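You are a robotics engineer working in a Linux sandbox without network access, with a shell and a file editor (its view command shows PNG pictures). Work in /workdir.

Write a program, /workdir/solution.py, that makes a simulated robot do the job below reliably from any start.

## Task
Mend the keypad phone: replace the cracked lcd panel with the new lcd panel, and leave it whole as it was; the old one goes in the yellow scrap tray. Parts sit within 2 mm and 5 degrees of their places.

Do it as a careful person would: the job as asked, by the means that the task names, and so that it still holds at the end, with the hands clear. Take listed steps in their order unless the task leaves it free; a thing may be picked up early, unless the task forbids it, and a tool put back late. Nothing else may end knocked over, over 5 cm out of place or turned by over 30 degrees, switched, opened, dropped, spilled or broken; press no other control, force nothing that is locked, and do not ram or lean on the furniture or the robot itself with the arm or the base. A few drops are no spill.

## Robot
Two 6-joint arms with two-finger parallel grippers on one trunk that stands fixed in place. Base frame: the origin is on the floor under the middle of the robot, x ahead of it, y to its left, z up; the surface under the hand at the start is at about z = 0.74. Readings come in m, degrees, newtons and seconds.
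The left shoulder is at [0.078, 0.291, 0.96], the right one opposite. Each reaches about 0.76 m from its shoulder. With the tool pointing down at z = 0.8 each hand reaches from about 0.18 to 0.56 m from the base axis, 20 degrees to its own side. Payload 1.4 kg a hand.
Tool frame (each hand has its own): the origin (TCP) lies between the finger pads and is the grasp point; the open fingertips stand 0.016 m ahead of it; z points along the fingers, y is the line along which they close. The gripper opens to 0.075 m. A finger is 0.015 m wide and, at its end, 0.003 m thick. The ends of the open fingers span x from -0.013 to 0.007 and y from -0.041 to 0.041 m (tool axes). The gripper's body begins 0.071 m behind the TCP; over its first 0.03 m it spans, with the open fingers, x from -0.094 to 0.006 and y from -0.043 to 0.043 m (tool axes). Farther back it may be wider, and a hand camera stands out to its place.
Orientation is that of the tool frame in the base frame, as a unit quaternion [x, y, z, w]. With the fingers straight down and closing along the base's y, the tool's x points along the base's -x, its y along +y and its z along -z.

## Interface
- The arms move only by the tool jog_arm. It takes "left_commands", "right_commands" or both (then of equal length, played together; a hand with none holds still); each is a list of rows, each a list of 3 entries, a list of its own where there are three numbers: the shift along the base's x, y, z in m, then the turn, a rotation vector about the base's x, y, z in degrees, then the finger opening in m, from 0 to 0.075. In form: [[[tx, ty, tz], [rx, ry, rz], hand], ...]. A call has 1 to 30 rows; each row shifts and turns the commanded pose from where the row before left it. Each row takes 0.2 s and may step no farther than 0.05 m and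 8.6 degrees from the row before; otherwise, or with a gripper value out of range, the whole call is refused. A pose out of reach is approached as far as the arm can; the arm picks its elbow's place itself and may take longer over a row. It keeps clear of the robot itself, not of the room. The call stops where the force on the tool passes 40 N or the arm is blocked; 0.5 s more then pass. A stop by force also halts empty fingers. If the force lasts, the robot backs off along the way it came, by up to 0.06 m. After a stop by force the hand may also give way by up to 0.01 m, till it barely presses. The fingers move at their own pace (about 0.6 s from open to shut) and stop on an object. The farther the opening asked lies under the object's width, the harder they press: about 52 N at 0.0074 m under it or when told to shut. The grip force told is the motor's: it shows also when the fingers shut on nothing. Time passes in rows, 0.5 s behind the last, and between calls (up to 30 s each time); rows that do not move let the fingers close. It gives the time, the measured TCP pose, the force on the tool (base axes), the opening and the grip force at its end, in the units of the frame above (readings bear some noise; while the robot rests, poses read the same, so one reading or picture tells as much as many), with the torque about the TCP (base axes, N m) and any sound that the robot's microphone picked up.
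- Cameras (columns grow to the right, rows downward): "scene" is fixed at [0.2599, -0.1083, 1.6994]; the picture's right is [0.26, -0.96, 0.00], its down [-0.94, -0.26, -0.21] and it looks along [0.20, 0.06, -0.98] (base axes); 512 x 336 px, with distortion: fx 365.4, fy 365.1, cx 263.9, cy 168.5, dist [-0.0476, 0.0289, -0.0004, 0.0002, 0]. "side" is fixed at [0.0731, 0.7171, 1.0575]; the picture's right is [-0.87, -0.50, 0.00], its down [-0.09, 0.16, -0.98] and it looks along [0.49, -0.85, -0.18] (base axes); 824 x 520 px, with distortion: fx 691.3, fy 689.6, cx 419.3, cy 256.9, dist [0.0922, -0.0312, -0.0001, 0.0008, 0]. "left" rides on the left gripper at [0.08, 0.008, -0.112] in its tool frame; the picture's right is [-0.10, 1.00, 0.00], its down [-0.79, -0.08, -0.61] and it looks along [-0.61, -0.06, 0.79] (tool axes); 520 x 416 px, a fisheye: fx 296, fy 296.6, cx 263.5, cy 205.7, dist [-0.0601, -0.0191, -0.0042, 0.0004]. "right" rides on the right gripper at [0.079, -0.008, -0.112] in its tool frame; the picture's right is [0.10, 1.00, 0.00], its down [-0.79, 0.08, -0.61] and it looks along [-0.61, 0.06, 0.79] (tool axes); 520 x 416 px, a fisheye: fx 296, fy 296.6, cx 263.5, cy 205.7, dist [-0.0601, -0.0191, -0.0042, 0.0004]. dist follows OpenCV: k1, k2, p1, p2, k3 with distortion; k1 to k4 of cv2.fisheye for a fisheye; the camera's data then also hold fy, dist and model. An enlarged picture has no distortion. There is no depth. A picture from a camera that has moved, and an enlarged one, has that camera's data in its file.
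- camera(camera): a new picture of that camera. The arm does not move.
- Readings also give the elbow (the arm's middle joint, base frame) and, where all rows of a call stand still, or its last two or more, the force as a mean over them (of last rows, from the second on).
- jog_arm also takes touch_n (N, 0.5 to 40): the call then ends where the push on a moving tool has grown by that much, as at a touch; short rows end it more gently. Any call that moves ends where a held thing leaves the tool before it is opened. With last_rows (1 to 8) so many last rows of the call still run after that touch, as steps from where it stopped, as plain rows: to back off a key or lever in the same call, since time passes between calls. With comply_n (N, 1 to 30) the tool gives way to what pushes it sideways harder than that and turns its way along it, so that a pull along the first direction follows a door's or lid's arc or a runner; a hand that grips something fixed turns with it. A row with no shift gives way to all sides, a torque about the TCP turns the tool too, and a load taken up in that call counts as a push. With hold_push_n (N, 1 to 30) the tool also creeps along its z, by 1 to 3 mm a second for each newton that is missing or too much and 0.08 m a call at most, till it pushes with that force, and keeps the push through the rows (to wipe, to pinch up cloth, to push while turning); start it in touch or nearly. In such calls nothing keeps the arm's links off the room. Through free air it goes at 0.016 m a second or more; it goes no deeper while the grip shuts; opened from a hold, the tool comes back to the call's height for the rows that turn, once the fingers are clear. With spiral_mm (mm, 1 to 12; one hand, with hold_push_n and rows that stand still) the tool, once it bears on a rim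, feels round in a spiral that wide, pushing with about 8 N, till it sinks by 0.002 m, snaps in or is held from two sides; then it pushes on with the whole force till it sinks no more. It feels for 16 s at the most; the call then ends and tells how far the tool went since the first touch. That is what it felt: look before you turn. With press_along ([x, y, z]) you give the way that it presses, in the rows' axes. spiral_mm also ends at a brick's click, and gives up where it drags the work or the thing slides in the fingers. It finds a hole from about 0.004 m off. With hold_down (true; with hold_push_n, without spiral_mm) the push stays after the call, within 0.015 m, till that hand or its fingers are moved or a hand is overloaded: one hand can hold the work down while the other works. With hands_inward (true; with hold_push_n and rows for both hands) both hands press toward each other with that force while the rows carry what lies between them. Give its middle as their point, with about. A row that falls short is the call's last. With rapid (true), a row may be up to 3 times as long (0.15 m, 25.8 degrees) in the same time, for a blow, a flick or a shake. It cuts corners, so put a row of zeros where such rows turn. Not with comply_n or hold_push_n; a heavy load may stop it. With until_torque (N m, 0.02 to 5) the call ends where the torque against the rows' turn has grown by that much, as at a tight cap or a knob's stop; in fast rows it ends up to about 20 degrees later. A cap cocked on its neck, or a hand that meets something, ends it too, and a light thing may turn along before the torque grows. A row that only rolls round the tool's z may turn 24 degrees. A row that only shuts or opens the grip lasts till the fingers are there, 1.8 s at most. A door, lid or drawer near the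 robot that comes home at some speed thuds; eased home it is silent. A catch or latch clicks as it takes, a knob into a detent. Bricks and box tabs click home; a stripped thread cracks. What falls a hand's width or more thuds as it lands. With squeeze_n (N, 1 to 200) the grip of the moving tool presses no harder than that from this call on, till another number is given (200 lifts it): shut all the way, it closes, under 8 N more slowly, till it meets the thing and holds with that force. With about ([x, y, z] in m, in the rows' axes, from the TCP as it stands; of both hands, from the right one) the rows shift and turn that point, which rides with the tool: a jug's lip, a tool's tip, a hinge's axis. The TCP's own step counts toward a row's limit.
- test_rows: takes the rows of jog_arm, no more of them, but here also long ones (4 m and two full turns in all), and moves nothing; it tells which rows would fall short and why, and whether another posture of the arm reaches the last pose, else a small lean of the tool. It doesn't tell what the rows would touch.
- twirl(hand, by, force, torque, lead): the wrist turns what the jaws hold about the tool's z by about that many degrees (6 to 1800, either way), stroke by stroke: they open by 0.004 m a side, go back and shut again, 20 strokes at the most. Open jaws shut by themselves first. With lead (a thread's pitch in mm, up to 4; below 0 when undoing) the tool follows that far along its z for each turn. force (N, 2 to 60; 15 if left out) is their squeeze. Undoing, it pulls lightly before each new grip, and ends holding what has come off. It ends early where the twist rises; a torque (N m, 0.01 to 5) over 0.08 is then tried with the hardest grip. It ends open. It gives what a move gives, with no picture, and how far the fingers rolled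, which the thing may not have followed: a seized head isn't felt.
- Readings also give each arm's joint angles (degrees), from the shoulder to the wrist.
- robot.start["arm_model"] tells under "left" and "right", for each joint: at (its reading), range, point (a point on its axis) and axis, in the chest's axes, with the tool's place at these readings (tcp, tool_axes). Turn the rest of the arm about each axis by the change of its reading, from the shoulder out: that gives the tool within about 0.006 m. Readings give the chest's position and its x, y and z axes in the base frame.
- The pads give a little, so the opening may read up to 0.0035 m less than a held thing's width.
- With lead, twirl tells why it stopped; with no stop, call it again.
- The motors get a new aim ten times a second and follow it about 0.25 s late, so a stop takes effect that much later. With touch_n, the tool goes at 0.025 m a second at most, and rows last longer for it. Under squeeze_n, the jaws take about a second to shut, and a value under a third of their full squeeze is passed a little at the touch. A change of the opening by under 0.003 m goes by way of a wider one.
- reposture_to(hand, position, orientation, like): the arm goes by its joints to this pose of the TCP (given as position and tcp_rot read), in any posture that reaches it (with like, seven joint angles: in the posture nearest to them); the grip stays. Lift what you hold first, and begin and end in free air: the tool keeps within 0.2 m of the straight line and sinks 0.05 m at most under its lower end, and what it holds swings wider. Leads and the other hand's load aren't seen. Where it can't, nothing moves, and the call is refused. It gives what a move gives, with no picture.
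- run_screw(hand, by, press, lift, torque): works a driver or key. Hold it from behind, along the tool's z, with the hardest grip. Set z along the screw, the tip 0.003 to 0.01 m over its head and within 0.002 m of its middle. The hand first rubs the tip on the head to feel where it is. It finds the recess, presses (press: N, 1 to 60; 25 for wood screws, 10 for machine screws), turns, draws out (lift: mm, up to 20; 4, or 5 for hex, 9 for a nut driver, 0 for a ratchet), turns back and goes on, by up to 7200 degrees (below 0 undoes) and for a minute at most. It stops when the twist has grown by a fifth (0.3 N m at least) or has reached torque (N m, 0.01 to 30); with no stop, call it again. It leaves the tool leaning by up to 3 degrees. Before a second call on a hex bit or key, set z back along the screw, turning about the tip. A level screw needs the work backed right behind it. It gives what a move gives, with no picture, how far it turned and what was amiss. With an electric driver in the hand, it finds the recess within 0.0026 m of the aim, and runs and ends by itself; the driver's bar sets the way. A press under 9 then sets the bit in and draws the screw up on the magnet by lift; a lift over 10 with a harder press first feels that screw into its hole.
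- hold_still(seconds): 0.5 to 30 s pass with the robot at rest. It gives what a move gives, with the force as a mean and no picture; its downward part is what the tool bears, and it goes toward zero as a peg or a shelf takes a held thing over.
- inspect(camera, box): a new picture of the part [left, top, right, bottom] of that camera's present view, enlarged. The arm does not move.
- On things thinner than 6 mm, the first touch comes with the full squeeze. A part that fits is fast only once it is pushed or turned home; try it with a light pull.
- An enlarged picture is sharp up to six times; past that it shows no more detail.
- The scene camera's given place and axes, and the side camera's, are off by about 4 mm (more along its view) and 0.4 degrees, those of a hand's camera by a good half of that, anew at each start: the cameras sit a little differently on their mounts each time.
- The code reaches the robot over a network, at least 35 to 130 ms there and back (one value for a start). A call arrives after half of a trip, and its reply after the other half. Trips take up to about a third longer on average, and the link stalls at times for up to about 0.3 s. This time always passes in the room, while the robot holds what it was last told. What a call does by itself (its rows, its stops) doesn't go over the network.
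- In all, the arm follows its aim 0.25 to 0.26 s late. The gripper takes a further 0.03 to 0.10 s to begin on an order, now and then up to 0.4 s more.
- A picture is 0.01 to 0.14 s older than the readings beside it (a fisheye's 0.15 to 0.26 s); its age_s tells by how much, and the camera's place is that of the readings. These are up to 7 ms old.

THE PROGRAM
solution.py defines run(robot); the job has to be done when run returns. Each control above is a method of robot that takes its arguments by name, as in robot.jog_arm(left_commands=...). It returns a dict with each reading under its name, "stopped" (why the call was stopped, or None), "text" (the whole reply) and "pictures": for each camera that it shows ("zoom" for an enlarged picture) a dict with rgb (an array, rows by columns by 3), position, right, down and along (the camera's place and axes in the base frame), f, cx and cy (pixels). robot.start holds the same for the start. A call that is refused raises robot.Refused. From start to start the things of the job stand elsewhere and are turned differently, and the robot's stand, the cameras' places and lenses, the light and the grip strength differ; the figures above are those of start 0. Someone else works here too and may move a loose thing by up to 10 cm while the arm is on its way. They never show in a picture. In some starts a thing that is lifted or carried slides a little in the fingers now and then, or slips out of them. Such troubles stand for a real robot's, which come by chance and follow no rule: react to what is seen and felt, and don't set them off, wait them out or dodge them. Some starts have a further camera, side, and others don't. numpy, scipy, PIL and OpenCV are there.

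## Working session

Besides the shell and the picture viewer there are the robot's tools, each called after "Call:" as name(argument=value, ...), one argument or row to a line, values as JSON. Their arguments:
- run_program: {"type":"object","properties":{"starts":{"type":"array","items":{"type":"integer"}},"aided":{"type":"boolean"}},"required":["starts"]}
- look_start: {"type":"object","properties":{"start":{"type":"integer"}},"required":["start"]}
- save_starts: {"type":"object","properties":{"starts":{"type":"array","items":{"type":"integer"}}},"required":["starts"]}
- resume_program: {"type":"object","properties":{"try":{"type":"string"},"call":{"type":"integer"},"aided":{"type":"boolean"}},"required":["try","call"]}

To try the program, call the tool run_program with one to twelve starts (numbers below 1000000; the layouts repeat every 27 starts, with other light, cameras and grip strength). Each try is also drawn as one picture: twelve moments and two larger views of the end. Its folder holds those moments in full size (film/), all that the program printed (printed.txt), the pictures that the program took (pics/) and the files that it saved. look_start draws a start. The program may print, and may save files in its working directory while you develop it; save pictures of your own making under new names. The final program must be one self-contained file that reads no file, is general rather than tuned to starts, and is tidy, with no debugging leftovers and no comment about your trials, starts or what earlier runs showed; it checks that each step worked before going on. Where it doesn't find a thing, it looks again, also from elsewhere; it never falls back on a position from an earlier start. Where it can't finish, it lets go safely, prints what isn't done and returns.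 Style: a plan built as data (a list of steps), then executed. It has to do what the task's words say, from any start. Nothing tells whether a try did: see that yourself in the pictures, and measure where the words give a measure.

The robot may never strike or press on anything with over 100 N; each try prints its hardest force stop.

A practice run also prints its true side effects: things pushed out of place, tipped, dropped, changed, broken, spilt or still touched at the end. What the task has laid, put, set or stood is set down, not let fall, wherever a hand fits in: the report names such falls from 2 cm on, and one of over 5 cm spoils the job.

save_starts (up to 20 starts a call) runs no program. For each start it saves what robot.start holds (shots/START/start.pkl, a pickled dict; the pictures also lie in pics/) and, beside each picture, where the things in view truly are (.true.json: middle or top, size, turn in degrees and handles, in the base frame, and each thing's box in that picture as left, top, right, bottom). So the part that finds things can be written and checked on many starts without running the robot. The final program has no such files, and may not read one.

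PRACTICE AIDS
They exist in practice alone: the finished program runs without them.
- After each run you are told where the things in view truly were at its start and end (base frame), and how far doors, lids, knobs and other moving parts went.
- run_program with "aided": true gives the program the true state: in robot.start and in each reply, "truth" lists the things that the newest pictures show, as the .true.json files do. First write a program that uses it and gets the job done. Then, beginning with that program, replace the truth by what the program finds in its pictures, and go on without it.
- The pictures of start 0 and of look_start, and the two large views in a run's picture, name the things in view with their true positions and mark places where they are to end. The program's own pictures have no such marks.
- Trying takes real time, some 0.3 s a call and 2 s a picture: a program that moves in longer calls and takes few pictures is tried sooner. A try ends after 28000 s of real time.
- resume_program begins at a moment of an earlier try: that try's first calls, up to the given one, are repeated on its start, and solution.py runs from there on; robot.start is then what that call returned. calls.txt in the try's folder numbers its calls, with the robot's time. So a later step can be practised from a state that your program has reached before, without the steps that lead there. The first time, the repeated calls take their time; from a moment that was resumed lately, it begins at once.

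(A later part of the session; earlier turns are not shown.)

```bash
cd /workdir && cat src/g_job.py
```

```text
# ---------------------------------------------------------------- the job

FREE_Z = BENCH_Z + 105
CARRY_Z = BENCH_Z + 48
HEADROOM = 16
PINCH = 9  # how far under a part's width the fingers are told to go
WHOLE_PHONE = HOLDER + COVER.shape.at(COVER.seat)
HELD_DOUBT = (0.5, 1, 0.4, 3, 1.5, 1)
RIDER_DOUBT = (0.3, 0.3, 0.2, 0.2, 0.2, 0.2)
SYNC_DOUBT = (10, 10, 10, 0.25, 0.3, 0.3)


def grip_pose(grip, height=0.0):
    """The tip's pose in a part's frame, with the fingers' lowest corner at that height."""
    azimuth, lean, along = (*grip, 0)[:3]
    return pointing((0, along, height + 5.5 * abs(np.sin(np.radians(lean)))), azimuth, lean)


def apart(first, second):
    return np.linalg.norm((first - second)[:2, 3])


def best_of(options, merit, enough):
    """The first option whose merit is enough, or else the best."""
    rated = []
    for option in options:
        rated.append((merit(option), option))
        if rated[-1][0] >= enough:
            break
    return max(rated, key=lambda each: each[0])[1]


def is_new(picture, pose):
    """Whether the panel at that pose bears the green dot, which may be pale with glare."""
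    dot, face = (np.median(np.log1p(picture.sample(picture.project(rim.at(pose).points)[None])[0]) @ (-1, 1, 0))
                 for rim in (circle(0, -10.5, 3, 3), rectangle((-12, 12), (-20, 6), 3)))
    return dot - face > 0.06


def on_bench(pose):
    return shift(z=BENCH_Z - pose[2, 3]) @ level(pose)


def tumbled(part, pose):
    """Poses round the given one, turned, tipped and raised, in which a fallen part may lie."""
    tips = [spin(*angles) for angles in ((0, 0), (0, 12), (0, -12), (0, 28), (0, -28), (10, 0), (-10, 0))]
    return [guess @ shift(z=-part.corners(tip)[:, 2].min()) @ tip for guess in about(on_bench(pose), (0, -8, 8, -16, 16), (0, 9, 19, 29)) for tip in tips]


@dataclass
class Load:
    arm: Arm
    part: Part
    grip: tuple
    held: np.ndarray  # the part's pose in the tip's frame

    @property
    def pose(self):
        return self.arm.tip @ self.held

    def tip_for(self, pose):
        return pose @ inverse(self.held)


class Job:
    def __init__(self, robot):
        self.robot = robot
        self.arms = [Arm(robot, side) for side in ("left", "right")]
        self.scene = Picture(robot.start["pictures"]["scene"])
        self.poses, self.parked, self.fast = {}, set(), set()
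        self.astray = {}  # the parts that fell or that the fingers missed, and about where
        self.bare = self.strange = None  # the cells where the bench is free, and those where something may stand tall
        self.misses = []  # (thing, pose) where a close look did not show it
        self.balks = []  # (part, pose, arm, grip) of the picks that failed since the last good one
        self.in_place = {}  # for each small loose part, whether the last look showed it in its place
        self.load = None

    # ------------------------------------------------------------ moving about

    def heights(self, but=None):
        """How high things stand over the bench, cell by cell."""
        heights = np.where(self.strange, 70.0, 6.0 * ~self.bare)
        for thing, pose in self.poses.items():
            heights[under(thing.corners(pose, 6 if isinstance(thing, Part) else 12))] = 0
        for thing, pose in self.poses.items():
            for box in thing.shape.boxes if thing is not but else ():
                points = carry(pose, corners(*box))
                heights = np.maximum(heights, under(points) * (points[:, 2].max() - BENCH_Z))
        return heights

    def travel(self, arm, goal):
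        """Takes the hand to goal: high up when it is empty, and no higher than it must with a load."""
        for other in self.arms:
            if other is not arm:
                self.park(other)
        self.parked.discard(arm.side)
        if not self.load:
            return arm.go(arm.raised(arm.tip, FREE_Z), arm.raised(goal, FREE_Z), arm.raised(goal, 0), pace=35)
        poses, heights, lifts = [arm.tip, *(pose for pose, _ in arm.way(arm.tip, arm.joints, goal, 12))], self.heights(), []
        for pose in poses:
            reach = self.load.part.corners(pose @ self.load.held, (22, 16))
            lowest = min(self.load.part.corners(pose @ self.load.held)[:, 2].min(), pose[2, 3])
            lifts.append(min(heights[under(reach)].max(initial=0) + HEADROOM, 48) + BENCH_Z - lowest + pose[2, 3])
        arm.go(*(arm.raised(shift(z=max(lifts[max(i - 1, 0):i + 2]) - pose[2, 3]) @ pose, 0) for i, pose in enumerate(poses)), arm.raised(goal, 0), pace=14)

    def park(self, arm):
        """Takes the hand out of the scene camera's view of the bench."""
        if arm.side not in self.parked:
            side = np.sign(arm.shoulder[1])
            arm.go(arm.raised(arm.tip, FREE_Z), pointing(arm.shoulder * (1, 1, 0) + (135, 160 * side, BENCH_Z + 200), 180 + 45 * side, 0), pace=40)
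            self.parked.add(arm.side)

    def look_out(self, arm, place):
        """Brings the hand to where its camera has a clear view of that place."""
        toward = arm.bearing(place) + 180
        self.travel(arm, pointing((*place[:2], BENCH_Z + 130) + turn((0, 0, toward)) @ (80, 0, 0), toward, -20))

    # ------------------------------------------------------------ looking

    def scene_zoom(self, points, margin=0):
        return Picture(self.robot.inspect(camera="scene", box=self.scene.box_round(points, margin))["pictures"]["zoom"])

    def outlooks(self):
        """Views of the bench, first the scene camera's and then the hands': (pictures, what hides, how to enlarge)."""
        for arm in self.arms:
            self.park(arm)
        yield [self.scene_zoom(corners((x, y, BENCH_Z), (x + 270, y + 350, BENCH_Z))) for x in (180, 450) for y in (-270, 80)], (), self.scene_zoom
        for arm, (ahead, inward) in itertools.product(self.arms, ((480, 200), (330, 280), (330, 50), (520, 0))):
            self.look_out(arm, arm.shoulder + (ahead, -inward * np.sign(arm.shoulder[1]), 0))
            yield [arm.look()], arm.blocks(), arm.look

    def search(self, *things):
        """Finds things anywhere on the bench."""
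        things = [thing for thing in things if thing not in self.poses]
        for pictures, blocks, enlarge in self.outlooks() if things else ():
            if not blocks:
                colours = TopView(pictures).colours
                self.bare = cv2.medianBlur(colours["bench"].astype(np.uint8), 7) > 0
                self.strange = cv2.medianBlur((colours["bench"] | colours["dark"] | colours["pale"]).astype(np.uint8), 7) == 0
            for thing in things:
                view = TopView(pictures, thing.size[2], blocks)
                own = [patch for patch in thing.pattern if patch[1][0] <= thing.size[0] / 2]
                spots = view.spots(own, self.astray[thing]) if thing in self.astray else []
                self.pick_out(thing, spots + view.spots(thing.pattern), enlarge, blocks)
            things = [thing for thing in things if thing not in self.poses]
            if not things:
                return
        if things:
            self.poses.update({thing: self.seat_of(thing) for thing in things if isinstance(thing, Part) and PHONE in self.poses})
            raise Trouble("did not find the " + ", the ".join(thing.name for thing in things))

    def pick_out(self, thing, spots, enlarge, blocks):
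        """Of the spots where its colours show, takes the one that has the thing's outline too."""
        misses = [pose for missed, pose in self.misses if missed is thing]
        best = 0.7 - 0.03 * len(misses)
        for score, pose in spots:
            if score < 0.4 or best > 0.82:
                continue
            trace("search", thing.name, score, pose[:3, 3], heading(pose))
            if thing is not TRAY:
                picture = enlarge(thing.corners(pose), 10)
                shape, doubt = (WHOLE_PHONE, (30, 30, 0.1, 0.05, 0.05, 15)) if thing is PHONE else (thing.shape, (30, 30, 15, 10, 10, 15))
                fit = locate(picture, shape, about(pose, (0, -6, 6, -13, 13, -20, 20)), 14, blocks, doubt, keep=6)
                snap("found", picture, fit=fit.pose, guess=pose, **({} if thing is PHONE else dict(part=thing.name)))
                trace("  outline", fit.share, fit.pose[:3, 3], heading(fit.pose), tilt(fit.pose))
                score, pose = (score + min(fit.share, 1.9 * fit.count / len(shape.outline.points))) / 2, level(fit.pose)
                if pose[2, 3] < BENCH_Z + 16:
                    sight = picture.pose[:3, 3] - pose[:3, 3]
                    pose = shift(*sight * (BENCH_Z - pose[2, 3]) / sight[2]) @ pose
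                score *= thing not in PANELS or is_new(picture, fit.pose) == (thing is NEW_PANEL)
            score -= 0.1 * sum(apart(pose, miss) < 15 for miss in misses)
            if score > best:
                best, self.poses[thing] = score, pose

    def seat_of(self, part):
        return self.poses[PHONE] @ part.seat

    def at_phone(self, part):
        return isinstance(part, Part) and part in self.poses and apart(self.poses[part], self.seat_of(part)) < 15

    def blocks(self, arm):
        """What hides the bench from the hand's camera."""
        return arm.blocks() + (self.load.part.shape.blocks(self.load.pose) if self.load else [])

    def look_at_phone(self, arm, span, shape=None):
        """A picture of the phone, by which the arm's readings are corrected."""
        holder = self.poses[PHONE]
        picture = arm.look(PHONE.corners(holder), 1.3 * span)
        inside = [part for part in PARTS if self.at_phone(part)]
        shape = shape or (HOLDER if set(inside) - set(PANELS) else HOLDER + OPEN_FRONT)
        shape = shape.behind(part.shape.at(shift(*carry(inverse(holder), self.poses[part][:3, 3]))) for part in inside)
        fit = locate(picture, shape, [holder], span, self.blocks(arm), LOOSE if span > 20 else SYNC_DOUBT)
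        if fit.share < 0.8:
            bent = [arm.tip @ inverse(arm.actual(arm.joints + WRIST * angle)[0]) @ holder for angle in (0, -4, 4, -8, 8)]
            wide = locate(picture, shape, [guess for pose in bent for guess in about(pose, (0, -4, 4), (0, -8, 8))], 35, self.blocks(arm), keep=12, enough=0.8)
            trace("  wide", fit.share, fit.count, wide.share, wide.count)
            fit = max(fit, wide, key=lambda each: each.count)
        tip = arm.tip
        snap("phone", picture, tip=tip, width=arm.width, fit=fit.pose)
        if fit.share < 0.6:
            raise Trouble(f"the {arm.side} hand's camera does not make out the holder")
        arm.is_really_at(holder @ inverse(fit.pose) @ tip)
        trace("  sync", arm.side, fit.share, fit.count, gap(arm.tip, tip))
        picture.pose = arm.tip @ arm.mount
        return picture

    def see(self, arm, part, span=6):
        """Measures a thing that lies about where it is thought to be."""
        pose = self.poses[part]
        if self.at_phone(part):
            picture = self.look_at_phone(arm, span)
            if part.size[1] < 60:
                picture = arm.look(part.corners(pose), 20)
            fit = max((refit(picture, part.shape, guess, self.blocks(arm), (3, 3, 1, 2, 1, 3), 8) for guess in (self.seat_of(part), pose)),
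                      key=lambda each: each.share)
        elif part is TRAY:
            picture = arm.look(part.corners(pose), 2 * span)
            fit = cover_patch(picture, "yellow", part.shape.outline.points, pose, span)
        else:
            picture = arm.look(part.corners(pose), 2 * span)
            guesses = about(pose, (0, -7, 7), (0, 7)) if span > 8 else [pose]
            fit = locate(picture, part.shape, guesses, span, self.blocks(arm), (30, 30, 8, 5, 5, 15), keep=6)
        if part is not TRAY and fit.share < 0.72:
            trace("  poor", fit.share, fit.pose[:3, 3])
            wide = arm.look(part.corners(pose, 30))
            found = locate(wide, part.shape, tumbled(part, pose), 30, self.blocks(arm), keep=16)
            snap("wide", wide, tip=arm.tip, width=arm.width, fit=found.pose, part=part.name, guess=pose)
            trace("  wide", found.share, found.count, found.pose[:3, 3])
            if found.share > fit.share:
                picture, fit = wide, found
        snap("see", picture, tip=arm.tip, width=arm.width, fit=fit.pose, part=part.name, guess=pose)
        trace("  see", part.name, fit.share, fit.count, "moved", gap(fit.pose, pose), "at", fit.pose[:3, 3], "tilt", tilt(fit.pose), "seat", gap(fit.pose, self.seat_of(part)) if self.at_phone(part) else "")
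        mistaken = part in PANELS and not self.at_phone(part) and is_new(picture, fit.pose) != (part is NEW_PANEL)
        if fit.share < (0.85 if part is TRAY else 0.68) or mistaken:
            self.misses.append((part, self.poses.pop(part)))
            raise Trouble(f"the {part.name} is not where it was")
        self.poses[part] = fit.pose
        for name, outline in getattr(part, "riders", ()):
            self.in_place[name] = track(picture, Shape(outline), fit.pose, (5, 3, 2), self.blocks(arm), RIDER_DOUBT).share > 0.5
            trace2("  rider", name, self.in_place[name])

    def see_load(self):
        """Measures how the part sits in the fingers."""
        arm, part, pose = self.load.arm, self.load.part, self.load.pose
        if arm.width < part.width(self.load.grip) - 5:
            raise Trouble(f"the {part.name} has left the fingers")
        picture = arm.look(part.corners(pose), 16)
        fit = refit(picture, part.shape, pose, arm.blocks(), HELD_DOUBT, 12)
        snap("load", picture, tip=arm.tip, width=arm.width, fit=fit.pose, part=part.name, guess=pose)
        trace("  load", part.name, fit.share, fit.count, "w", arm.width, "moved", gap(fit.pose, pose), "held", gap(inverse(fit.pose) @ arm.tip, grip_pose((270, 0))))
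        if fit.share < 0.55:
            raise Trouble(f"the {part.name} does not sit right in the fingers")
        self.load.held = inverse(arm.tip) @ fit.pose

    # ------------------------------------------------------------ choosing hand, grip and place

    def free_spot(self, part, wish):
        """The pose nearest to wish, and turned like it, where the bench has room for the part and the fingers."""
        taken = ~self.bare
        for thing, pose in self.poses.items():
            if thing is not part:
                taken = taken | under(thing.corners(pose))
        middle = np.array(taken.shape) // 2
        kernel = under(part.corners(frame(GRID[tuple(middle)], wish[:3, :3]), (22, 12)))
        kernel = kernel[middle[0] - 50:middle[0] + 51, middle[1] - 50:middle[1] + 51].astype(np.float32)
        clash = kernel.sum() - cv2.filter2D((~taken).astype(np.float32), -1, kernel, borderType=cv2.BORDER_CONSTANT)
        return frame(GRID.reshape(-1, 3)[(np.linalg.norm(GRID - wish[:3, 3], axis=2) + 3 * clash).argmin()], wish[:3, :3])

    @staticmethod
    def facing(arm, place, grip):
        """The level pose at place in which that grip leaves the wrist unrolled."""
< truncated lines 272-394 >
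...   arm.grip(opening)
            if arm.width > opening + 1:
                return False
        arm.land(hover, 5)
        self.see(arm, part)
        error = arm.off(self.poses[part] @ in_part)[0]
        trace("  landed", error, "turned", gap(self.poses[part], before)[3:], "n", self.robot.n)
        return error[2] < 2.4 and np.abs(gap(self.poses[part], before)[3:5]).max() < 4

    def pick(self, part, arm, grip):
        trace("PICK", part.name, arm.side, grip, "n", self.robot.n)
        hold, width = self.hold(part), part.width(grip)
        spare = hold.snug or hold.spare
        arm.opening = width + hold.spare
        self.travel(arm, shift(z=40) @ self.poses[part] @ grip_pose(grip, hold.height))
        self.see(arm, part, 16 if self.at_phone(part) else 25)
        edges = carry(self.poses[part] @ grip_pose((grip[0], 0, *grip[2:])), [(0, -width / 2, 0), (0, width / 2, 0)])
        hover = 2.4 if hold.snug else 5 if hold is part.in_phone else max(6, part.size[2] + 1)
        if hold is not part.in_phone and edges[:, 2].min() > BENCH_Z + 4:
            hold = replace(hold, height=-0.3, lands=False)
        in_part, within = grip_pose(grip, hold.height), np.array((2.0, min(1.3, spare / 6), 1.0, 0.8, 1.5, 1.3))
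        if self.room(arm, self.poses[part] @ in_part, self.heights(part)) < -14:
            raise Trouble(f"the {part.name} lies badly for that grip")
        self.astray[part] = self.poses[part]
        self.balks.append((part, self.poses[part], arm, grip))
        self.come_down(part, arm, in_part, hover, within)
        for _ in range(3):
            self.line_up(part, arm, in_part, hover * hold.lands, within)
            if not hold.lands or self.land_beside(part, arm, in_part, hover, width + spare):
                held = inverse(arm.tip) @ self.poses[part]
                arm.grip(width - PINCH, squeeze_n=part.squeeze)
                trace("  grip", arm.width, "n", self.robot.n, gap(self.poses[part] @ in_part, arm.tip))
                if -2 < arm.width + part.give - width < 1.1:
                    break
            arm.ease()
            arm.grip(width + hold.spare)
            arm.rise(hover + 2, 3)
        else:
            raise Trouble(f"the fingers missed the {part.name}")
        held[1, 3] = 0
        self.load, self.balks, arm.heard = Load(arm, part, grip, held), [], ""
        self.fast.discard(part)
        del self.poses[part], self.astray[part]
        arm.rise(20)
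        self.see_load()

    def let_go(self, spare):
        arm = self.load.arm
        self.poses[self.load.part], self.load = self.load.pose, None
        arm.grip(arm.width + spare)
        arm.rise(30, 6)

    def set_down(self, pose):
        arm, part = self.load.arm, self.load.part
        trace("SET DOWN", part.name, pose[:3, 3], "n", self.robot.n)
        self.travel(arm, arm.over(self.load.tip_for(pose), 22))
        self.see_load()
        goal = self.load.tip_for(pose)
        arm.settle(arm.over(goal, 8), (4, 4, 2.5, 1.5, 1.5, 4))
        if apart(arm.tip, goal) > 25:
            raise Trouble(f"the {arm.side} hand does not get to where the {part.name} is to lie")
        arm.land(arm.tip[2, 3] - goal[2, 3], beyond=20)
        arm.ease()
        self.let_go(10)
        self.poses[part] = on_bench(self.poses[part])

    def misplacement(self, part, pose):
        """How far a part's corners lie beside its seat, and how high each of them lies over it."""
        errors = part.corners(inverse(self.poses[PHONE]) @ pose) - part.corners(part.seat)
        trace("  home?", errors[::2].ravel())
        return np.abs(errors[:, :2]).max(), errors[:, 2]

    def seated(self, part):
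        """Whether a look shows the part down in its seat."""
        if not self.at_phone(part):
            return False
        _, arm, grip = self.best_way(part, self.seat_of(part), part.grips, lambda *_: self.seat_of(part))
        view = shift(z=30) @ self.seat_of(part) @ grip_pose(grip)
        if np.linalg.norm(gap(view, arm.tip)) > 20:
            self.travel(arm, view)
        self.see(arm, part, 12)
        return self.is_down(part)

    def is_down(self, part):
        beside, heights = self.misplacement(part, self.poses[part])
        return max(beside, heights.max()) < (2.0 if part in self.fast else 1.3)

    def has_caught(self, arm, part):
        """Whether the part's catches were heard to take."""
        if arm.heard.rfind("snap") > arm.heard.rfind("pop"):
            self.fast.add(part)
        return part in self.fast

    def bring_home(self):
        """One try at putting the held part into its seat."""
        arm, part = self.load.arm, self.load.part
        touch = self.seat_of(part) @ part.lead
        within = np.array((0.6, 0.6, 1.0, 0.6, 0.6, 0.4))
        self.see_load()
        held = self.load.held
        for _ in range(6):
            self.look_at_phone(arm, 6)
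            goal = arm.over(touch @ inverse(held), 3)
            trace("  seat", gap(arm.tip @ held, self.seat_of(part)))
            if (np.abs(arm.off(goal, held[:3, 3])[0]) < 1.3 * within).all():
                break
            arm.settle(goal, within, held[:3, 3], tries=7)
            trace("  lined", arm.off(goal, held[:3, 3])[0], "n", self.robot.n)
        arm.land(3, 2)
        arm.bear([(*self.poses[PHONE][:3, :3] @ push[:3], push[3]) for push in part.pushes])
        if self.has_caught(arm, part):
            return True
        unloaded = arm.errors
        try:
            self.see_load()
            self.look_at_phone(arm, 6)
            beside, heights = self.misplacement(part, self.load.pose)
        finally:
            arm.assume(unloaded)
        return beside < part.play and heights.mean() < 1.3

    # ------------------------------------------------------------ after a mishap

    def regain(self):
        if any(arm.stopped for arm in self.arms):
            for arm in self.arms:
                arm.regain()

    def free_hands(self):
        """What is still held is set down on the bench, and the hands come up."""
        if self.load:
            arm, part = self.load.arm, self.load.part
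            self.astray[part] = self.load.pose
            arm.grip(part.width(self.load.grip) - PINCH)
            if arm.width > part.width(self.load.grip) - 5:
                arm.rise(12)
                self.set_down(self.aside(part, arm, self.load.grip))
            self.load = None
        for arm in self.arms:
            if arm.side not in self.parked:
                arm.grip(min(max(arm.width + 8, 40), 75))
                arm.go(arm.raised(arm.tip, CARRY_Z), pace=8)

    def withdraw(self):
        """Ends the work early. A part that cannot be taken to a free spot is set down where it is."""
        def lower():
            if self.load:
                self.load.arm.land(0, beyond=120)
                self.load.arm.ease()
                self.let_go(10)

        for action in (self.free_hands, self.free_hands, lower, self.finish):
            try:
                self.regain()
                action()
            except (Trouble, self.robot.Refused) as trouble:
                print(f"drawing back: {trouble}")

    def shove(self, part):
        """Pushes a part that the fingers cannot get round along the bench; a push off its middle makes it veer."""
        pose, heights, plans = on_bench(self.poses[part]), self.heights(part), []
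        for side, veer in itertools.product((0, 90, 180, 270), (0, -1, 1)):
            behind = spin(z=side) @ shift(-part.width((side + 90, 0)) / 2 - 13, -0.28 * veer * part.width((side, 0)))
            end = pose @ spin(z=side) @ shift(42, 12 * veer) @ spin(z=10 * veer - side)
            way = (pose @ spin(z=side + 10 * veer))[:3, 0]
            rammed = np.minimum(heights, 16)[under(part.corners(end, 3)) & ~under(part.corners(pose, 3))].mean()
            crowding = min(self.crowding(part, end, grip, heights, 7) for grip in part.loose_grips[:4])
            clutter = np.minimum(heights, 16)[under(part.corners(end, 10))].mean()
            for arm, roll in itertools.product(self.arms, (0, -90, 90)):
                start = behind @ grip_pose((roll, 0))
                merit = self.room(arm, pose @ start, heights) - self.clash(pose @ start, 0, 4, heights)
                plans.append((merit - 3 * rammed - 0.5 * min(crowding, 8) - 2 * clutter, arm, start, way, end))
        merit, arm, start, way, self.astray[part] = max(plans, key=lambda plan: plan[0])
        trace("SHOVE", part.name, merit, arm.side, start[:3, 3], heading(start), way, "n", self.robot.n)
        arm.opening = 30
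        self.travel(arm, shift(z=40) @ pose @ start)
        self.see(arm, part, 16)
        start, arm.opening = on_bench(self.poses.pop(part)) @ start, 2
        arm.go(shift(z=20) @ start, pace=10)
        arm.settle(arm.over(start, 12), (2, 2, 3, 2, 2, 5))
        arm.land(12, 1.5, beyond=12)
        arm.go(shift(z=-4) @ arm.tip, shift(*way * 60 - (0, 0, 4)) @ arm.tip, pace=4)
        arm.go(shift(*(0, 0, 15) - way * 10) @ arm.tip, pace=4)

    def tidy(self, part):
        """Sees to it that a part lies in its seat, or flat on the bench with room for the fingers."""
        def best_way():
            return self.best_way(part, self.poses[part], part.grips + part.loose_grips, lambda *_: self.poses[part])

        for _ in range(4):
            self.search(TRAY, part)
            if part is OLD_PANEL and self.scrapped(part):
                return
            _, arm, grip = best_way()
            arm.opening = 75
            self.travel(arm, shift(z=45) @ level(self.poses[part]) @ grip_pose(grip))
            self.see(arm, part, 20)
            pose, (merit, arm, grip) = self.poses[part], best_way()
            crowding, later = (self.crowding(part, pose, grip, self.heights(part), hold.spare) for hold in (self.hold(part), part.loose))
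            flat = tilt(pose) < 4 and pose[2, 3] < BENCH_Z + 4 and len(self.balked(part, pose)) < 2
            trace("TIDY", part.name, carry(inverse(self.poses[PHONE]), pose[:3, 3]), turn_of(pose), "merit", merit, arm.side, grip, "crowding", crowding, "n", self.robot.n)
            if self.at_phone(part) and self.is_down(part) or flat and later < 1 and grip in part.grips + ANY_WAY:
                return
            if crowding < 1 and len(self.balked(part, pose)) < 2 or part.corners(pose)[:, 2].min() > BENCH_Z + 9:
                self.pick(part, arm, grip)
                return self.set_down(self.aside(part, arm, grip))
            self.shove(part)
        self.search(part)

    def recover(self):
        self.regain()
        self.free_hands()
        for part in PARTS:
            if part in self.astray:
                self.tidy(part)
                self.astray.pop(part, None)

    # ------------------------------------------------------------ the plan's steps

    def prepare(self):
        for arm in self.arms:
            self.park(arm)
            if not arm.find_fingers():
                raise Trouble(f"the {arm.side} hand's camera does not make out the fingers")
        self.search(PHONE, TRAY, NEW_PANEL)
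        for part in (COVER, HOUSING, BOARD, OLD_PANEL):
            self.poses[part] = self.seat_of(part)
        for arm in self.arms[::-1]:
            self.look_out(arm, self.poses[PHONE][:3, 3])
            self.look_at_phone(arm, 30, WHOLE_PHONE)

    def set_aside(self, part):
        self.search(part)
        if self.at_phone(part):
            self.fetch(part, lambda arm, grip: self.aside(part, arm, grip))
            arm = self.load.arm
            self.set_down(self.aside(part, arm, self.load.grip))
            self.see(arm, part, 12)

    def scrap(self, part):
        self.search(TRAY, part)
        if not self.scrapped(part):
            self.fetch(part, self.in_tray)
            arm, grip = self.load.arm, self.load.grip
            self.travel(arm, shift(z=CARRY_Z - BENCH_Z) @ self.load.tip_for(self.in_tray(arm, grip)))
            self.see(arm, TRAY, 20)
            self.set_down(self.in_tray(arm, grip))
            del self.poses[TRAY], self.poses[part]
            self.search(TRAY, part)
        if not self.scrapped(part):
            raise Trouble(f"the {part.name} does not lie in the tray")

    def scrapped(self, part):
        return (np.abs(carry(inverse(self.poses[TRAY]), self.poses[part][:3, 3])[:2]) < (29, 39)).all()

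    def fit(self, part):
        self.search(part)
        if self.seated(part):
            return
        seat = self.seat_of(part)
        self.fetch(part, lambda *_: seat, for_phone=True)
        arm = self.load.arm
        if carry(inverse(self.load.pose), arm.tip[:3, 3])[2] < -1.8:
            raise Trouble(f"the {part.name} sits too deep in the fingers")
        trace("FIT", part.name, "n", self.robot.n)
        self.travel(arm, shift(z=20) @ self.load.tip_for(seat))
        for _ in range(4):
            if self.bring_home():
                break
            arm.go(shift(z=10) @ arm.tip, pace=3)
        else:
            raise Trouble(f"the {part.name} does not go into its seat")
        self.let_go(6 if part is NEW_PANEL else 14)
        self.poses[part] = seat
        if not self.seated(part):
            raise Trouble(f"the {part.name} is not down in its seat")

    def snap_on(self, part):
        """Fits a part with catches; if they were not heard to take, presses on it with the shut fingers."""
        self.fit(part)
        if part in self.fast:
            return
        _, arm, grip = self.best_way(part, self.seat_of(part), part.grips, lambda *_: self.seat_of(part))
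        goal = self.seat_of(part) @ grip_pose(grip, part.size[2])
        arm.grip(4)
        arm.settle(arm.over(goal, 5), (3, 3, 1.5, 2, 2, 5))
        arm.land(5)
        arm.bear(PRESS)
        self.has_caught(arm, part)
        arm.opening = 60
        arm.go(shift(z=10) @ arm.tip, shift(z=20) @ goal, pace=4)
        if not self.seated(part):
            raise Trouble(f"the {part.name} does not stay shut")

    def finish(self):
        for arm in self.arms:
            self.park(arm)


PLAN = (("find the phone, the scrap tray and the new panel", Job.prepare),
        ("take off the cover", Job.set_aside, COVER),
        ("take off the rear housing", Job.set_aside, HOUSING),
        ("take out the board", Job.set_aside, BOARD),
        ("put the cracked panel in the scrap tray", Job.scrap, OLD_PANEL),
        ("fit the new panel", Job.fit, NEW_PANEL),
        ("put the board back", Job.fit, BOARD),
        ("snap the rear housing on", Job.snap_on, HOUSING),
        ("snap the cover on", Job.snap_on, COVER),
        ("draw the hands clear", Job.finish))
TRIES = 7


def carry_out(job, title, action, *things):
    for attempt in range(TRIES):
        try:
            if attempt:
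                job.recover()
            action(job, *things)
            return True
        except (Trouble, job.robot.Refused) as trouble:
            print(f"{title}: {trouble}")
            trace("TROUBLE", title, trouble, "n", job.robot.n)
    return False
```

```bash
cd /workdir && sed -n 268,398p src/g_job.py
```

```text
    @staticmethod
    def facing(arm, place, grip):
        """The level pose at place in which that grip leaves the wrist unrolled."""
        return frame(place, turn((0, 0, arm.bearing(place) + 180 - grip[0])))

    @property
    def between_arms(self):
        middle = (self.arms[0].shoulder + self.arms[1].shoulder) * (0.5, 0.5, 0) + (290, 0, BENCH_Z)
        return middle + np.array([(0, 0, 0), (45, -50, 0), (45, 50, 0), (0, -90, 0), (0, 90, 0)])

    def aside(self, part, arm, grip):
        """Where to lay a part down: the big ones side by side next to the holder, the one that comes off last the nearest."""
        holder, heights = self.poses[PHONE], self.heights(part)
        wishes = [self.facing(arm, place, grip) for place in self.between_arms]
        if part not in PANELS:
            inward = (self.arms[0].shoulder - holder[:3, 3]) * (1, 1, 0)
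            across = 80 + 72 * (BOARD, HOUSING, COVER).index(part)
            spot = self.free_spot(part, shift(*inward * across / max(abs(inward @ holder[:3, 0]), 300)) @ holder)
            wishes.insert(0, spot @ spin(z=min(0, self.arms[0].bearing(spot[:3, 3]) - self.arms[0].bearing(holder[:3, 3]))))
        return best_of((self.free_spot(part, wish) for wish in wishes), lambda spot: self.room(arm, spot @ grip_pose(grip), heights), -1)

    def in_tray(self, arm, grip):
        tray = self.poses[TRAY]
        toward = carry(inverse(tray), arm.shoulder) * (1, 1, 0)
        place = carry(tray, toward / np.linalg.norm(toward) * (7, 15, 0) + (0, 0, TRAY_FLOOR))
        for lean in (0, 6, 12):
            axis = turn((0, 0, arm.bearing(place))) @ (0, -lean, 0)
            goal = moved(self.facing(arm, place, grip), np.r_[0, 0, 23 * np.sin(np.radians(lean)), axis])
            if arm.posture(goal @ grip_pose(grip, 30))[1] > 8:
                break
        return goal

    @staticmethod
    def room(arm, tip, heights):
        """How well the arm manages that pose: the joints' margin up to 2, less if the camera comes near the trunk or something on the bench."""
        camera = carry(tip, arm.mount[:3, 3])
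        margin = min(arm.posture(shift(z=20) @ tip)[1], (camera[0] - arm.shoulder[0] - 140) / 4, 2)
        near = (np.linalg.norm(GRID[..., :2] - camera[:2], axis=2) < 50) & (BENCH_Z + heights + 25 > camera[2])
        return margin - min(0.02 * near.sum(), 6)

    @staticmethod
    def clash(tip, shut, opening, heights):
        """How deep the fingers at that pose would go into things while they close from opening to shut."""
        hull = carry(tip, finger_hull(shut, opening))
        return max(0, (BENCH_Z + heights[cells_of(hull)] - hull[:, 2])[heights[cells_of(hull)] > 0].max(initial=0) - 2)

    def hold(self, part):
        """How to come to a part where it lies now."""
        if part in self.astray:
            return replace(part.loose, spare=7)
        return part.in_phone if self.at_phone(part) else part.loose

    def crowding(self, part, pose, grip, heights, spare):
        return self.clash(pose @ grip_pose(grip), part.width(grip), part.width(grip) + spare + 4, heights)

    def balked(self, part, pose):
        """The hands and grips that have failed on the part lying there."""
        return [(arm, grip) for thing, place, arm, grip in self.balks if thing is part and apart(place, pose) < 6]

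    def best_way(self, part, pose, grips, goal_of):
        """(merit, arm, grip) for a move of the part from pose; the merit is below zero where it strains the arm."""
        ways, heights = [], self.heights(part)
        hold = self.hold(part) if part in self.astray else part.in_phone if apart(pose, self.seat_of(part)) < 15 else part.loose
        for arm, (rank, grip) in itertools.product(self.arms, enumerate(grips)):
            margin = self.room(arm, pose @ grip_pose(grip), heights)
            if margin > -12:
                margin = min(margin, self.room(arm, goal_of(arm, grip) @ grip_pose(grip), heights))
                margin -= 0 if hold is part.in_phone else min(0.8 * self.crowding(part, pose, grip, heights, hold.spare), 8)
            ways.append((margin - 0.05 * rank - 0.7 * self.balked(part, pose).count((arm, grip)), arm, grip))
        return max(ways, key=lambda way: way[0])

    def fetch(self, part, goal_of, for_phone=False):
        """Takes the part with a hand and a grip that reach goal_of(arm, grip), if need be by way of a place between the arms."""
        self.search(part)
        grips = part.grips if for_phone else part.loose_grips + part.grips
        first_grips = part.grips if self.at_phone(part) else part.loose_grips + part.grips
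        merit, arm, grip = self.best_way(part, self.poses[part], [grip for grip in grips if grip in first_grips], goal_of)
        trace("direct", merit, arm.side, grip)

        def relays():
            for place, azimuth in itertools.product(self.between_arms[:3], (180, 210, 150, 240, 120)):
                stop = self.free_spot(part, frame(place, turn((0, 0, azimuth - part.grips[0][0]))))
                yield stop, self.best_way(part, self.poses[part], first_grips, lambda *_: stop), self.best_way(part, stop, grips, goal_of)

        if merit < -1.5:
            stop, first, second = best_of(relays(), lambda relay: min(relay[1][0], relay[2][0]), 0)
            trace("relay", first[0], second[0], stop[:3, 3], heading(stop), first[1].side, first[2], second[1].side, second[2])
            if min(first[0], second[0]) > merit + 1:
                self.pick(part, *first[1:])
                self.set_down(stop)
                merit, arm, grip = second
        if merit < -12:
            self.misses.append((part, self.poses.pop(part)))
            raise Trouble(f"no hand can take the {part.name} where it has to go")
        self.pick(part, arm, grip)

    # ------------------------------------------------------------ handling

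    def come_down(self, part, arm, in_part, hover, within):
        """Lowers the open fingers to hover over their place at the part, in short steps where something tall is near."""
        goal, half = self.poses[part] @ in_part, arm.opening / 2 + 16
        tallest = self.heights(part)[under(carry(goal, corners((-20, -half, 0), (16, half, 0))))].max()
        top = np.clip(BENCH_Z + tallest + 10 - goal[2, 3], hover + 12, 40)
        arm.go(shift(z=top) @ goal, pace=10)
        for height in np.arange(top, hover + 12, -8):
            arm.settle(shift(z=height) @ goal, 2 * within)
        arm.settle(arm.over(goal, hover), 2 * within)

    def line_up(self, part, arm, in_part, hover, within):
        """Looks and corrects till the tip is hover over its place at the part."""
        for look in range(8):
            self.see(arm, part)
            goal = arm.over(self.poses[part] @ in_part, hover)
            if (np.abs(arm.off(goal)[0]) < (1.3 + 0.03 * look ** 2) * within).all():
                return
            arm.settle(goal, within)
            trace("  lined", arm.off(goal)[0], "n", self.robot.n)
            if np.abs(arm.off(goal)[0][:3]).max() > 4:
                break
        raise Trouble(f"the fingers do not get beside the {part.name}")

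    def land_beside(self, part, arm, in_part, hover, opening):
        """Sets the fingertips down; whether a look shows them beside the part, and the part undisturbed."""
        before = self.poses[part]
        if opening < arm.opening:
            arm.grip(opening)
            if arm.width > opening + 1:
                return False
        arm.land(hover, 5)
        self.see(arm, part)
```

```bash
cd /workdir && cat src/d_arm.py
```

```text
# ---------------------------------------------------------------- the arms

class Trouble(Exception):
    """A step did not work."""


JOINTS = [0, 1, 3, 4, 5, 6]
SHOULDER, WRIST, ROLL = np.eye(6)[[1, 3, 5]]
STIFFNESS = np.array([1400, 1400, 1400, 175, 175, 175])
LAG = np.array([0.45, 1.5, 0.7, 0.9, 0.8, 0.7])
KICK = np.array([0.9, 2.7, 1.4, 1.5, 1.4, 1.0])
PULSE_GAIN = np.array([0.5, 1.0, 0.8, 0.6, 0.5, 0.5])
PULSE_SCATTER = np.array([0.04, 0.25, 0.3, 0.12, 0.06, 0.06])
COMFORT = np.array([[-140, -60, 33, -70, 30, -116], [165, 110, 146, 81, 150, 116]])
# The readings are truest with the arm straight ahead. How far they are likely off: six joints (degrees), then a shift (mm).
STRAIGHT_AHEAD = np.array([0, 45, 75, 60, 90, 0])
LIKELY_ERRORS = np.array([0.6, 0.6, 0.9, 4, 1.7, 1.6, 5, 5, 1.5])


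class Arm:
    """One arm. Poses are those of the point between the fingertips, corrected by what the camera has shown."""

    def __init__(self, robot, side):
        self.robot, self.side = robot, side
        start = robot.start
        model = start["arm_model"][side]
        chest = frame(np.array(start["chest position"]) * 1000, np.array(start["chest axes"]).T)
        self.home = np.array(model["at"])[JOINTS]
        self.limits = np.array(model["range"])[JOINTS]
        self.pivots = carry(chest, np.array(model["point"])[JOINTS] * 1000)
        axes = np.array(model["axis"])[JOINTS] @ chest[:3, :3].T
        self.axes = axes / np.linalg.norm(axes, axis=1)[:, None]
        self.shoulder = self.pivots[0]
        self.home_tip = chest @ frame(np.array(model["tcp"]) * 1000, squared(np.array(model["tool_axes"]).T)) @ TCP_TO_TIP
        self.lens = Picture(start["pictures"][side])
        self.mount = inverse(self.home_tip) @ self.lens.pose
        self.assume(np.zeros(9))
        self.lag, self.kick, self.bias = LAG.copy(), KICK.copy(), np.zeros(6)
        self.heard, self.stopped = "", False
        self.read(start)
        self.aim = self.joints.copy()
        self.opening = self.width

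    def forward(self, joints):
        """The tip's pose and its change with each joint."""
        pose, pivots, axes = np.eye(4), [], []
        for pivot, axis, angle in zip(self.pivots, self.axes, joints - self.home):
            pivots.append(carry(pose, pivot))
            axes.append(pose[:3, :3] @ axis)
            rotation = turn(axis * angle)
            pose = pose @ frame(pivot - rotation @ pivot, rotation)
        pose = pose @ self.home_tip
        return pose, np.vstack([np.radians(np.cross(axes, pose[:3, 3] - np.array(pivots))).T, np.array(axes).T])

    def assume(self, errors):
        self.errors = errors
        self.drift = shift(*errors[6:] + (self.forward(STRAIGHT_AHEAD)[0] - self.forward(STRAIGHT_AHEAD + errors[:6])[0])[:3, 3])

    def actual(self, joints):
        """As forward, with the readings' errors allowed for."""
        pose, slopes = self.forward(joints + self.errors[:6])
        return self.drift @ pose, slopes

    def solve(self, goal, joints):
        """The joint readings near the given ones that bring the tip to goal, and by how many mm they miss it."""
        weights = np.array([1, 1, 1, 5, 5, 5])
        for _ in range(20):
            pose, slopes = self.actual(joints)
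            error = gap(goal, pose) * weights
            if np.abs(error).max() < 0.02:
                break
            slopes = slopes * weights[:, None]
            step = np.linalg.solve(slopes.T @ slopes + 0.02 * np.eye(6), slopes.T @ error)
            joints = joints + step * min(1, 25 / np.abs(step).max())
            joints[2] = max(joints[2], 12)
        return joints, np.linalg.norm(error)

    def bearing(self, place):
        return np.degrees(np.arctan2(place[1] - self.shoulder[1], place[0] - self.shoulder[0]))

    def posture(self, goal):
        """The joint readings for a pose, and how many degrees they stay inside the range where the arm works well."""
        swing = self.bearing(goal[:3, 3]) - self.bearing(self.home_tip[:3, 3])
        twist = heading(goal) - heading(self.home_tip) - swing
        roll = (self.home[5] + twist * np.sign(self.axes[5, 2]) + 180) % 360 - 180
        joints, miss = self.solve(goal, np.array([self.home[0] + swing * np.sign(self.axes[0, 2]), 45, 75, 65, 90, roll]))
        return joints, min((joints - COMFORT[0]).min(), (COMFORT[1] - joints).min()) - 10 * miss

    def raised(self, pose, z):
        """The pose at height z or over, drawn toward the shoulder where the arm would be stretched."""
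        pose = shift(z=max(0, z - pose[2, 3])) @ pose
        inward = shift(*turn((0, 0, self.bearing(pose[:3, 3]))) @ (-6, 0, 0))
        for _ in range(20):
            if self.posture(pose)[0][2] > 28:
                break
            pose = inward @ pose
        return pose

    def read(self, reply):
        side = self.side
        coarse = np.array(reply[side + "_joint angles"])[JOINTS]
        tip = frame(np.array(reply[side + "_position"]) * 1000,
                    Rotation.from_quat(reply[side + "_tcp_rot"]).as_matrix()) @ TCP_TO_TIP
        pose, slopes = self.forward(coarse)
        weights = np.array([10, 10, 10, 17, 17, 17])
        system = np.vstack([slopes * weights[:, None], 35 * np.eye(6)])
        self.joints = coarse + np.linalg.lstsq(system, np.r_[gap(tip, pose) * weights, np.zeros(6)], rcond=None)[0]
        self.width = reply[side + "_gripper_width"] * 1000
        self.force = np.array(reply[side + "_contact_force"])
        self.heard += reply.get("heard", "")
        self.reply, self.moved = reply, True

    @property
    def tip(self):
        return self.actual(self.joints)[0]

    def is_really_at(self, tip):
        """Takes the likeliest errors that explain where the tip is."""
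        for _ in range(3):
            pose, slopes = self.actual(self.joints)
            slopes[:3] -= self.forward(STRAIGHT_AHEAD + self.errors[:6])[1][:3]
            slopes = np.c_[slopes, np.eye(6, 3)]
            self.assume(LIKELY_ERRORS * (np.linalg.pinv(slopes * LIKELY_ERRORS) @ (gap(tip, pose) + slopes @ self.errors)))

    def look(self, points=None, margin=12):
        """A picture from the hand's camera, enlarged round the points."""
        self.lens.pose = self.tip @ self.mount
        time.sleep(0.25 * self.moved)
        self.moved = False
        if points is None:
            return Picture(self.robot.camera(camera=self.side)["pictures"][self.side], self.lens.pose)
        reply = self.robot.inspect(camera=self.side, box=self.lens.box_round(points, margin, 190))
        return Picture(reply["pictures"]["zoom"], self.lens.pose)

    def blocks(self):
        return hand_blocks(self.tip, self.width)

    def play(self, aims, **options):
        """Sends joint aims as rows, one each."""
        to_tcp = inverse(TCP_TO_TIP)
        aims = np.clip(aims, self.limits[:, 0] + 0.3, self.limits[:, 1] - 0.3)
        poses = [self.forward(aim)[0] @ to_tcp for aim in (self.aim, *aims)]
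        steps = [gap(after, before) for before, after in zip(poses, poses[1:])]
        rows = [[(step[:3] / 1000).tolist(), step[3:].tolist(), float(np.clip(self.opening, 0, 75)) / 1000] for step in steps]
        for first in range(0, len(rows), 30):
            self.read(self.robot.jog_arm(**{self.side + "_commands": rows[first:first + 30]}, rapid=True, **options))
            self.aim = aims[min(first + 30, len(rows)) - 1]
            if stopped := self.reply["stopped"] or next((text for name, text in self.reply.items() if "out of reach" in name), None):
                self.stopped = True
                raise Trouble(f"the {self.side} arm was stopped: {stopped}")

    @property
    def rest(self):
        """The aims at which the joints stay where they are."""
        return self.joints + self.bias

    def grip(self, opening, **options):
        """Moves the fingers till they reach that opening or stop on something."""
        self.opening = opening
        before = np.inf
        for _ in range(5):
            self.play([self.aim], **options)
            if abs(self.width - opening) < 0.9 or abs(self.width - before) < 0.3:
                return
            before = self.width

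    def way(self, start, begin, goal, pace):
        """The poses and joint readings on a swing from start (at the readings begin) to goal, with an even change of height."""
        end, span = self.posture(goal)[0], goal[:3, 3] - start[:3, 3]
        count = int(max(np.linalg.norm(span) / pace, np.abs(end - begin).max() / 9)) + 1
        for part in np.arange(1, count + 1) / count:
            guess = begin + part * (end - begin)
            pose = self.actual(guess)[0]
            pose[2, 3] = start[2, 3] + part * span[2]
            yield pose, self.solve(pose, guess)[0]

    def go(self, *goals, pace=25.0):
        """Swings through the goals; the joints' friction is allowed for on the way."""
        path = [self.joints]
        for start, goal in zip((self.tip, *goals), goals):
            path += [joints for _, joints in self.way(start, path[-1], goal, pace)]
        slack, slacks = np.zeros(6), []
        for step in np.diff(path, axis=0):
            slack = np.clip(slack + 4 * step / self.lag, -1, 1)
            slacks.append(slack)
        aims = np.array(path) + self.bias + self.lag * [slacks[0], *slacks]
        self.play([*aims, aims[-1], path[-1] + self.bias])
        ahead = np.clip(path[-1] - self.joints, -1, 1) * (np.abs(slack) == 1)
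        trace2("   go", path[-1] - self.joints, slack, self.bias, self.lag)
        self.bias = np.clip(self.bias + 0.2 * ahead, -LAG, LAG)
        self.lag = np.clip(self.lag + 0.2 * slack * ahead, 0.3 * LAG, 2 * LAG)

    def rise(self, height, pace=4.0):
        goal = self.raised(self.tip, self.tip[2, 3] + height)
        for _ in range(3):
            self.go(goal, pace=pace)
            if self.tip[2, 3] > goal[2, 3] - 0.35 * height:
                return

    def strain(self, force):
        """How far the joints' aims must lie ahead of them for the tip to push with that force (N)."""
        return np.degrees(self.forward(self.joints)[1][:3].T @ np.array(force, float)) / STIFFNESS

    def lowering(self, joints):
        """The shoulder's turn that lowers the tip by a millimetre."""
        return SHOULDER / -self.forward(joints)[1][2, 1]

    def over(self, goal, height):
        """The pose from which the shoulder alone lowers the tip by height onto goal."""
        joints = self.solve(goal, self.joints)[0]
        return self.actual(joints - height * self.lowering(joints))[0]

    def land(self, drop, force=3.0, beyond=8):
        """Lowers the hand by the shoulder alone till it bears on something about drop mm below."""
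        rest, per_mm, top = self.rest, self.lowering(self.joints), self.tip[2, 3]
        push = SHOULDER * self.strain((0, 0, -force))
        begin = SHOULDER * self.lag
        for depth in drop + np.arange(0, beyond + 1, 4):
            end = SHOULDER * self.lag + push + depth * per_mm
            self.play([*(rest + np.linspace(begin, end, int((end - begin)[1] / 0.35) + 2)), rest + end])
            trace("   land", drop, depth, "sank", top - self.tip[2, 3], "ahead", self.aim - self.rest, "lag", self.lag[1], "push", push[1], "F", self.force)
            if (self.aim - self.rest - self.lag - push / 2)[1] > 0:
                return
            begin = end
        raise Trouble(f"the {self.side} hand found nothing to bear on")

    def bear(self, pushes):
        """With the hand in touch, plays rows of (force along x, y, z in N, roll in degrees), and eases off."""
        rest = self.rest + SHOULDER * self.lag
        self.play([*(rest + self.strain(push[:3]) + ROLL * push[3] for push in pushes), rest, rest - SHOULDER * self.lag / 2])

    def ease(self):
        self.bear(())

    def regain(self):
        """After a stop, makes the commanded pose known again."""
        aim, self.aim, self.stopped = self.rest - SHOULDER * self.lag / 2, self.joints, False
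        tcp = self.forward(aim)[0] @ inverse(TCP_TO_TIP)
        try:
            self.read(self.robot.reposture_to(hand=self.side, position=(tcp[:3, 3] / 1000).tolist(), like=self.reply[self.side + "_joint angles"],
                                              orientation=Rotation.from_matrix(tcp[:3, :3]).as_quat().tolist()))
            self.aim = aim
        except self.robot.Refused as refusal:
            print(refusal)

    def pulse(self, steps):
        """Moves stuck joints by small steps with a short push past their friction."""
        before, rest, signs = self.joints, self.rest, np.sign(steps)
        self.play([rest + signs * self.kick + steps / PULSE_GAIN, rest + steps])
        done = self.joints - before
        stuck = signs * done < 0.3 * np.abs(steps)
        short = (np.clip(0.5 * signs * (steps - done) / PULSE_GAIN, -0.4, 0.3) + 0.04 * KICK * stuck) * np.abs(signs)
        self.kick = np.clip(self.kick + 0.65 * short, 0.4 * KICK, 2 * KICK)
        crept = np.clip(0.3 * done, -0.2, 0.2) * (signs == 0) * (np.abs(done) > 0.15)
        self.bias = np.clip(self.bias + 0.35 * signs * short - crept, -LAG, LAG)
        return done

    def off(self, goal, point=(0, 0, 0)):
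        """By how much a point that rides with the tip misses its goal, and its change with each joint, in the goal's axes."""
        pose, slopes = self.actual(self.joints)
        slopes[:3] += np.radians(np.cross(slopes[3:].T, pose[:3, :3] @ point)).T
        axes = np.kron(np.eye(2), goal[:3, :3].T)
        return axes @ gap(goal @ shift(*point), pose @ shift(*point)), axes @ slopes

    def settle(self, goal, within, point=(0, 0, 0), tries=10):
        """Pulses as few joints as will do till the tip is at goal, within those bounds."""
        for _ in range(tries):
            error, slopes = self.off(goal, point)
            error, slopes = error / within, slopes / np.array(within)[:, None]
            if np.abs(error).max() < 1:
                return
            effect = (slopes ** 2).sum(0)
            plans = []
            for chosen, damping in itertools.product(np.array(list(itertools.product((False, True), repeat=6)))[1:], (1e-2, 2e-3, 3e-4)):
                used, steps = slopes[:, chosen], np.zeros(6)
                steps[chosen] = np.linalg.solve(used.T @ used + np.diag(damping * effect[chosen]), used.T @ error)
                rest = error - slopes @ steps
                scatter = effect @ (PULSE_SCATTER ** 2 * chosen + (0.2 * steps) ** 2)
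                plans.append((max(np.abs(rest).max(), 0.8), rest @ rest + 0.3 * scatter, tuple(steps)))
            steps = np.array(min(plans)[2])
            done = self.pulse(steps * min(1, 1.2 / np.abs(steps).max()))
            trace2("   pulse", error * within, steps, done)

    def find_fingers(self):
        """Corrects the camera's place on the hand from the outline of the fingers."""
        fingers, tip = finger_shape(self.width), self.tip
        picture = self.look(carry(tip, fingers.outline.points), 18)
        fit = locate(picture, fingers, about(tip, lifts=(0, -3, 3)), 8, doubt=(10, 10, 10, 0.1, 0.1, 0.1), keep=6, enough=0.9)
        snap("fingers_" + self.side, picture, tip=tip, width=self.width, fit=fit.pose)
        trace("fingers", self.side, fit.share, gap(inverse(tip) @ fit.pose, np.eye(4)), fit.spread)
        if fit.share > 0.7:
            self.mount = inverse(fit.pose) @ picture.pose
        return fit.share > 0.7
```

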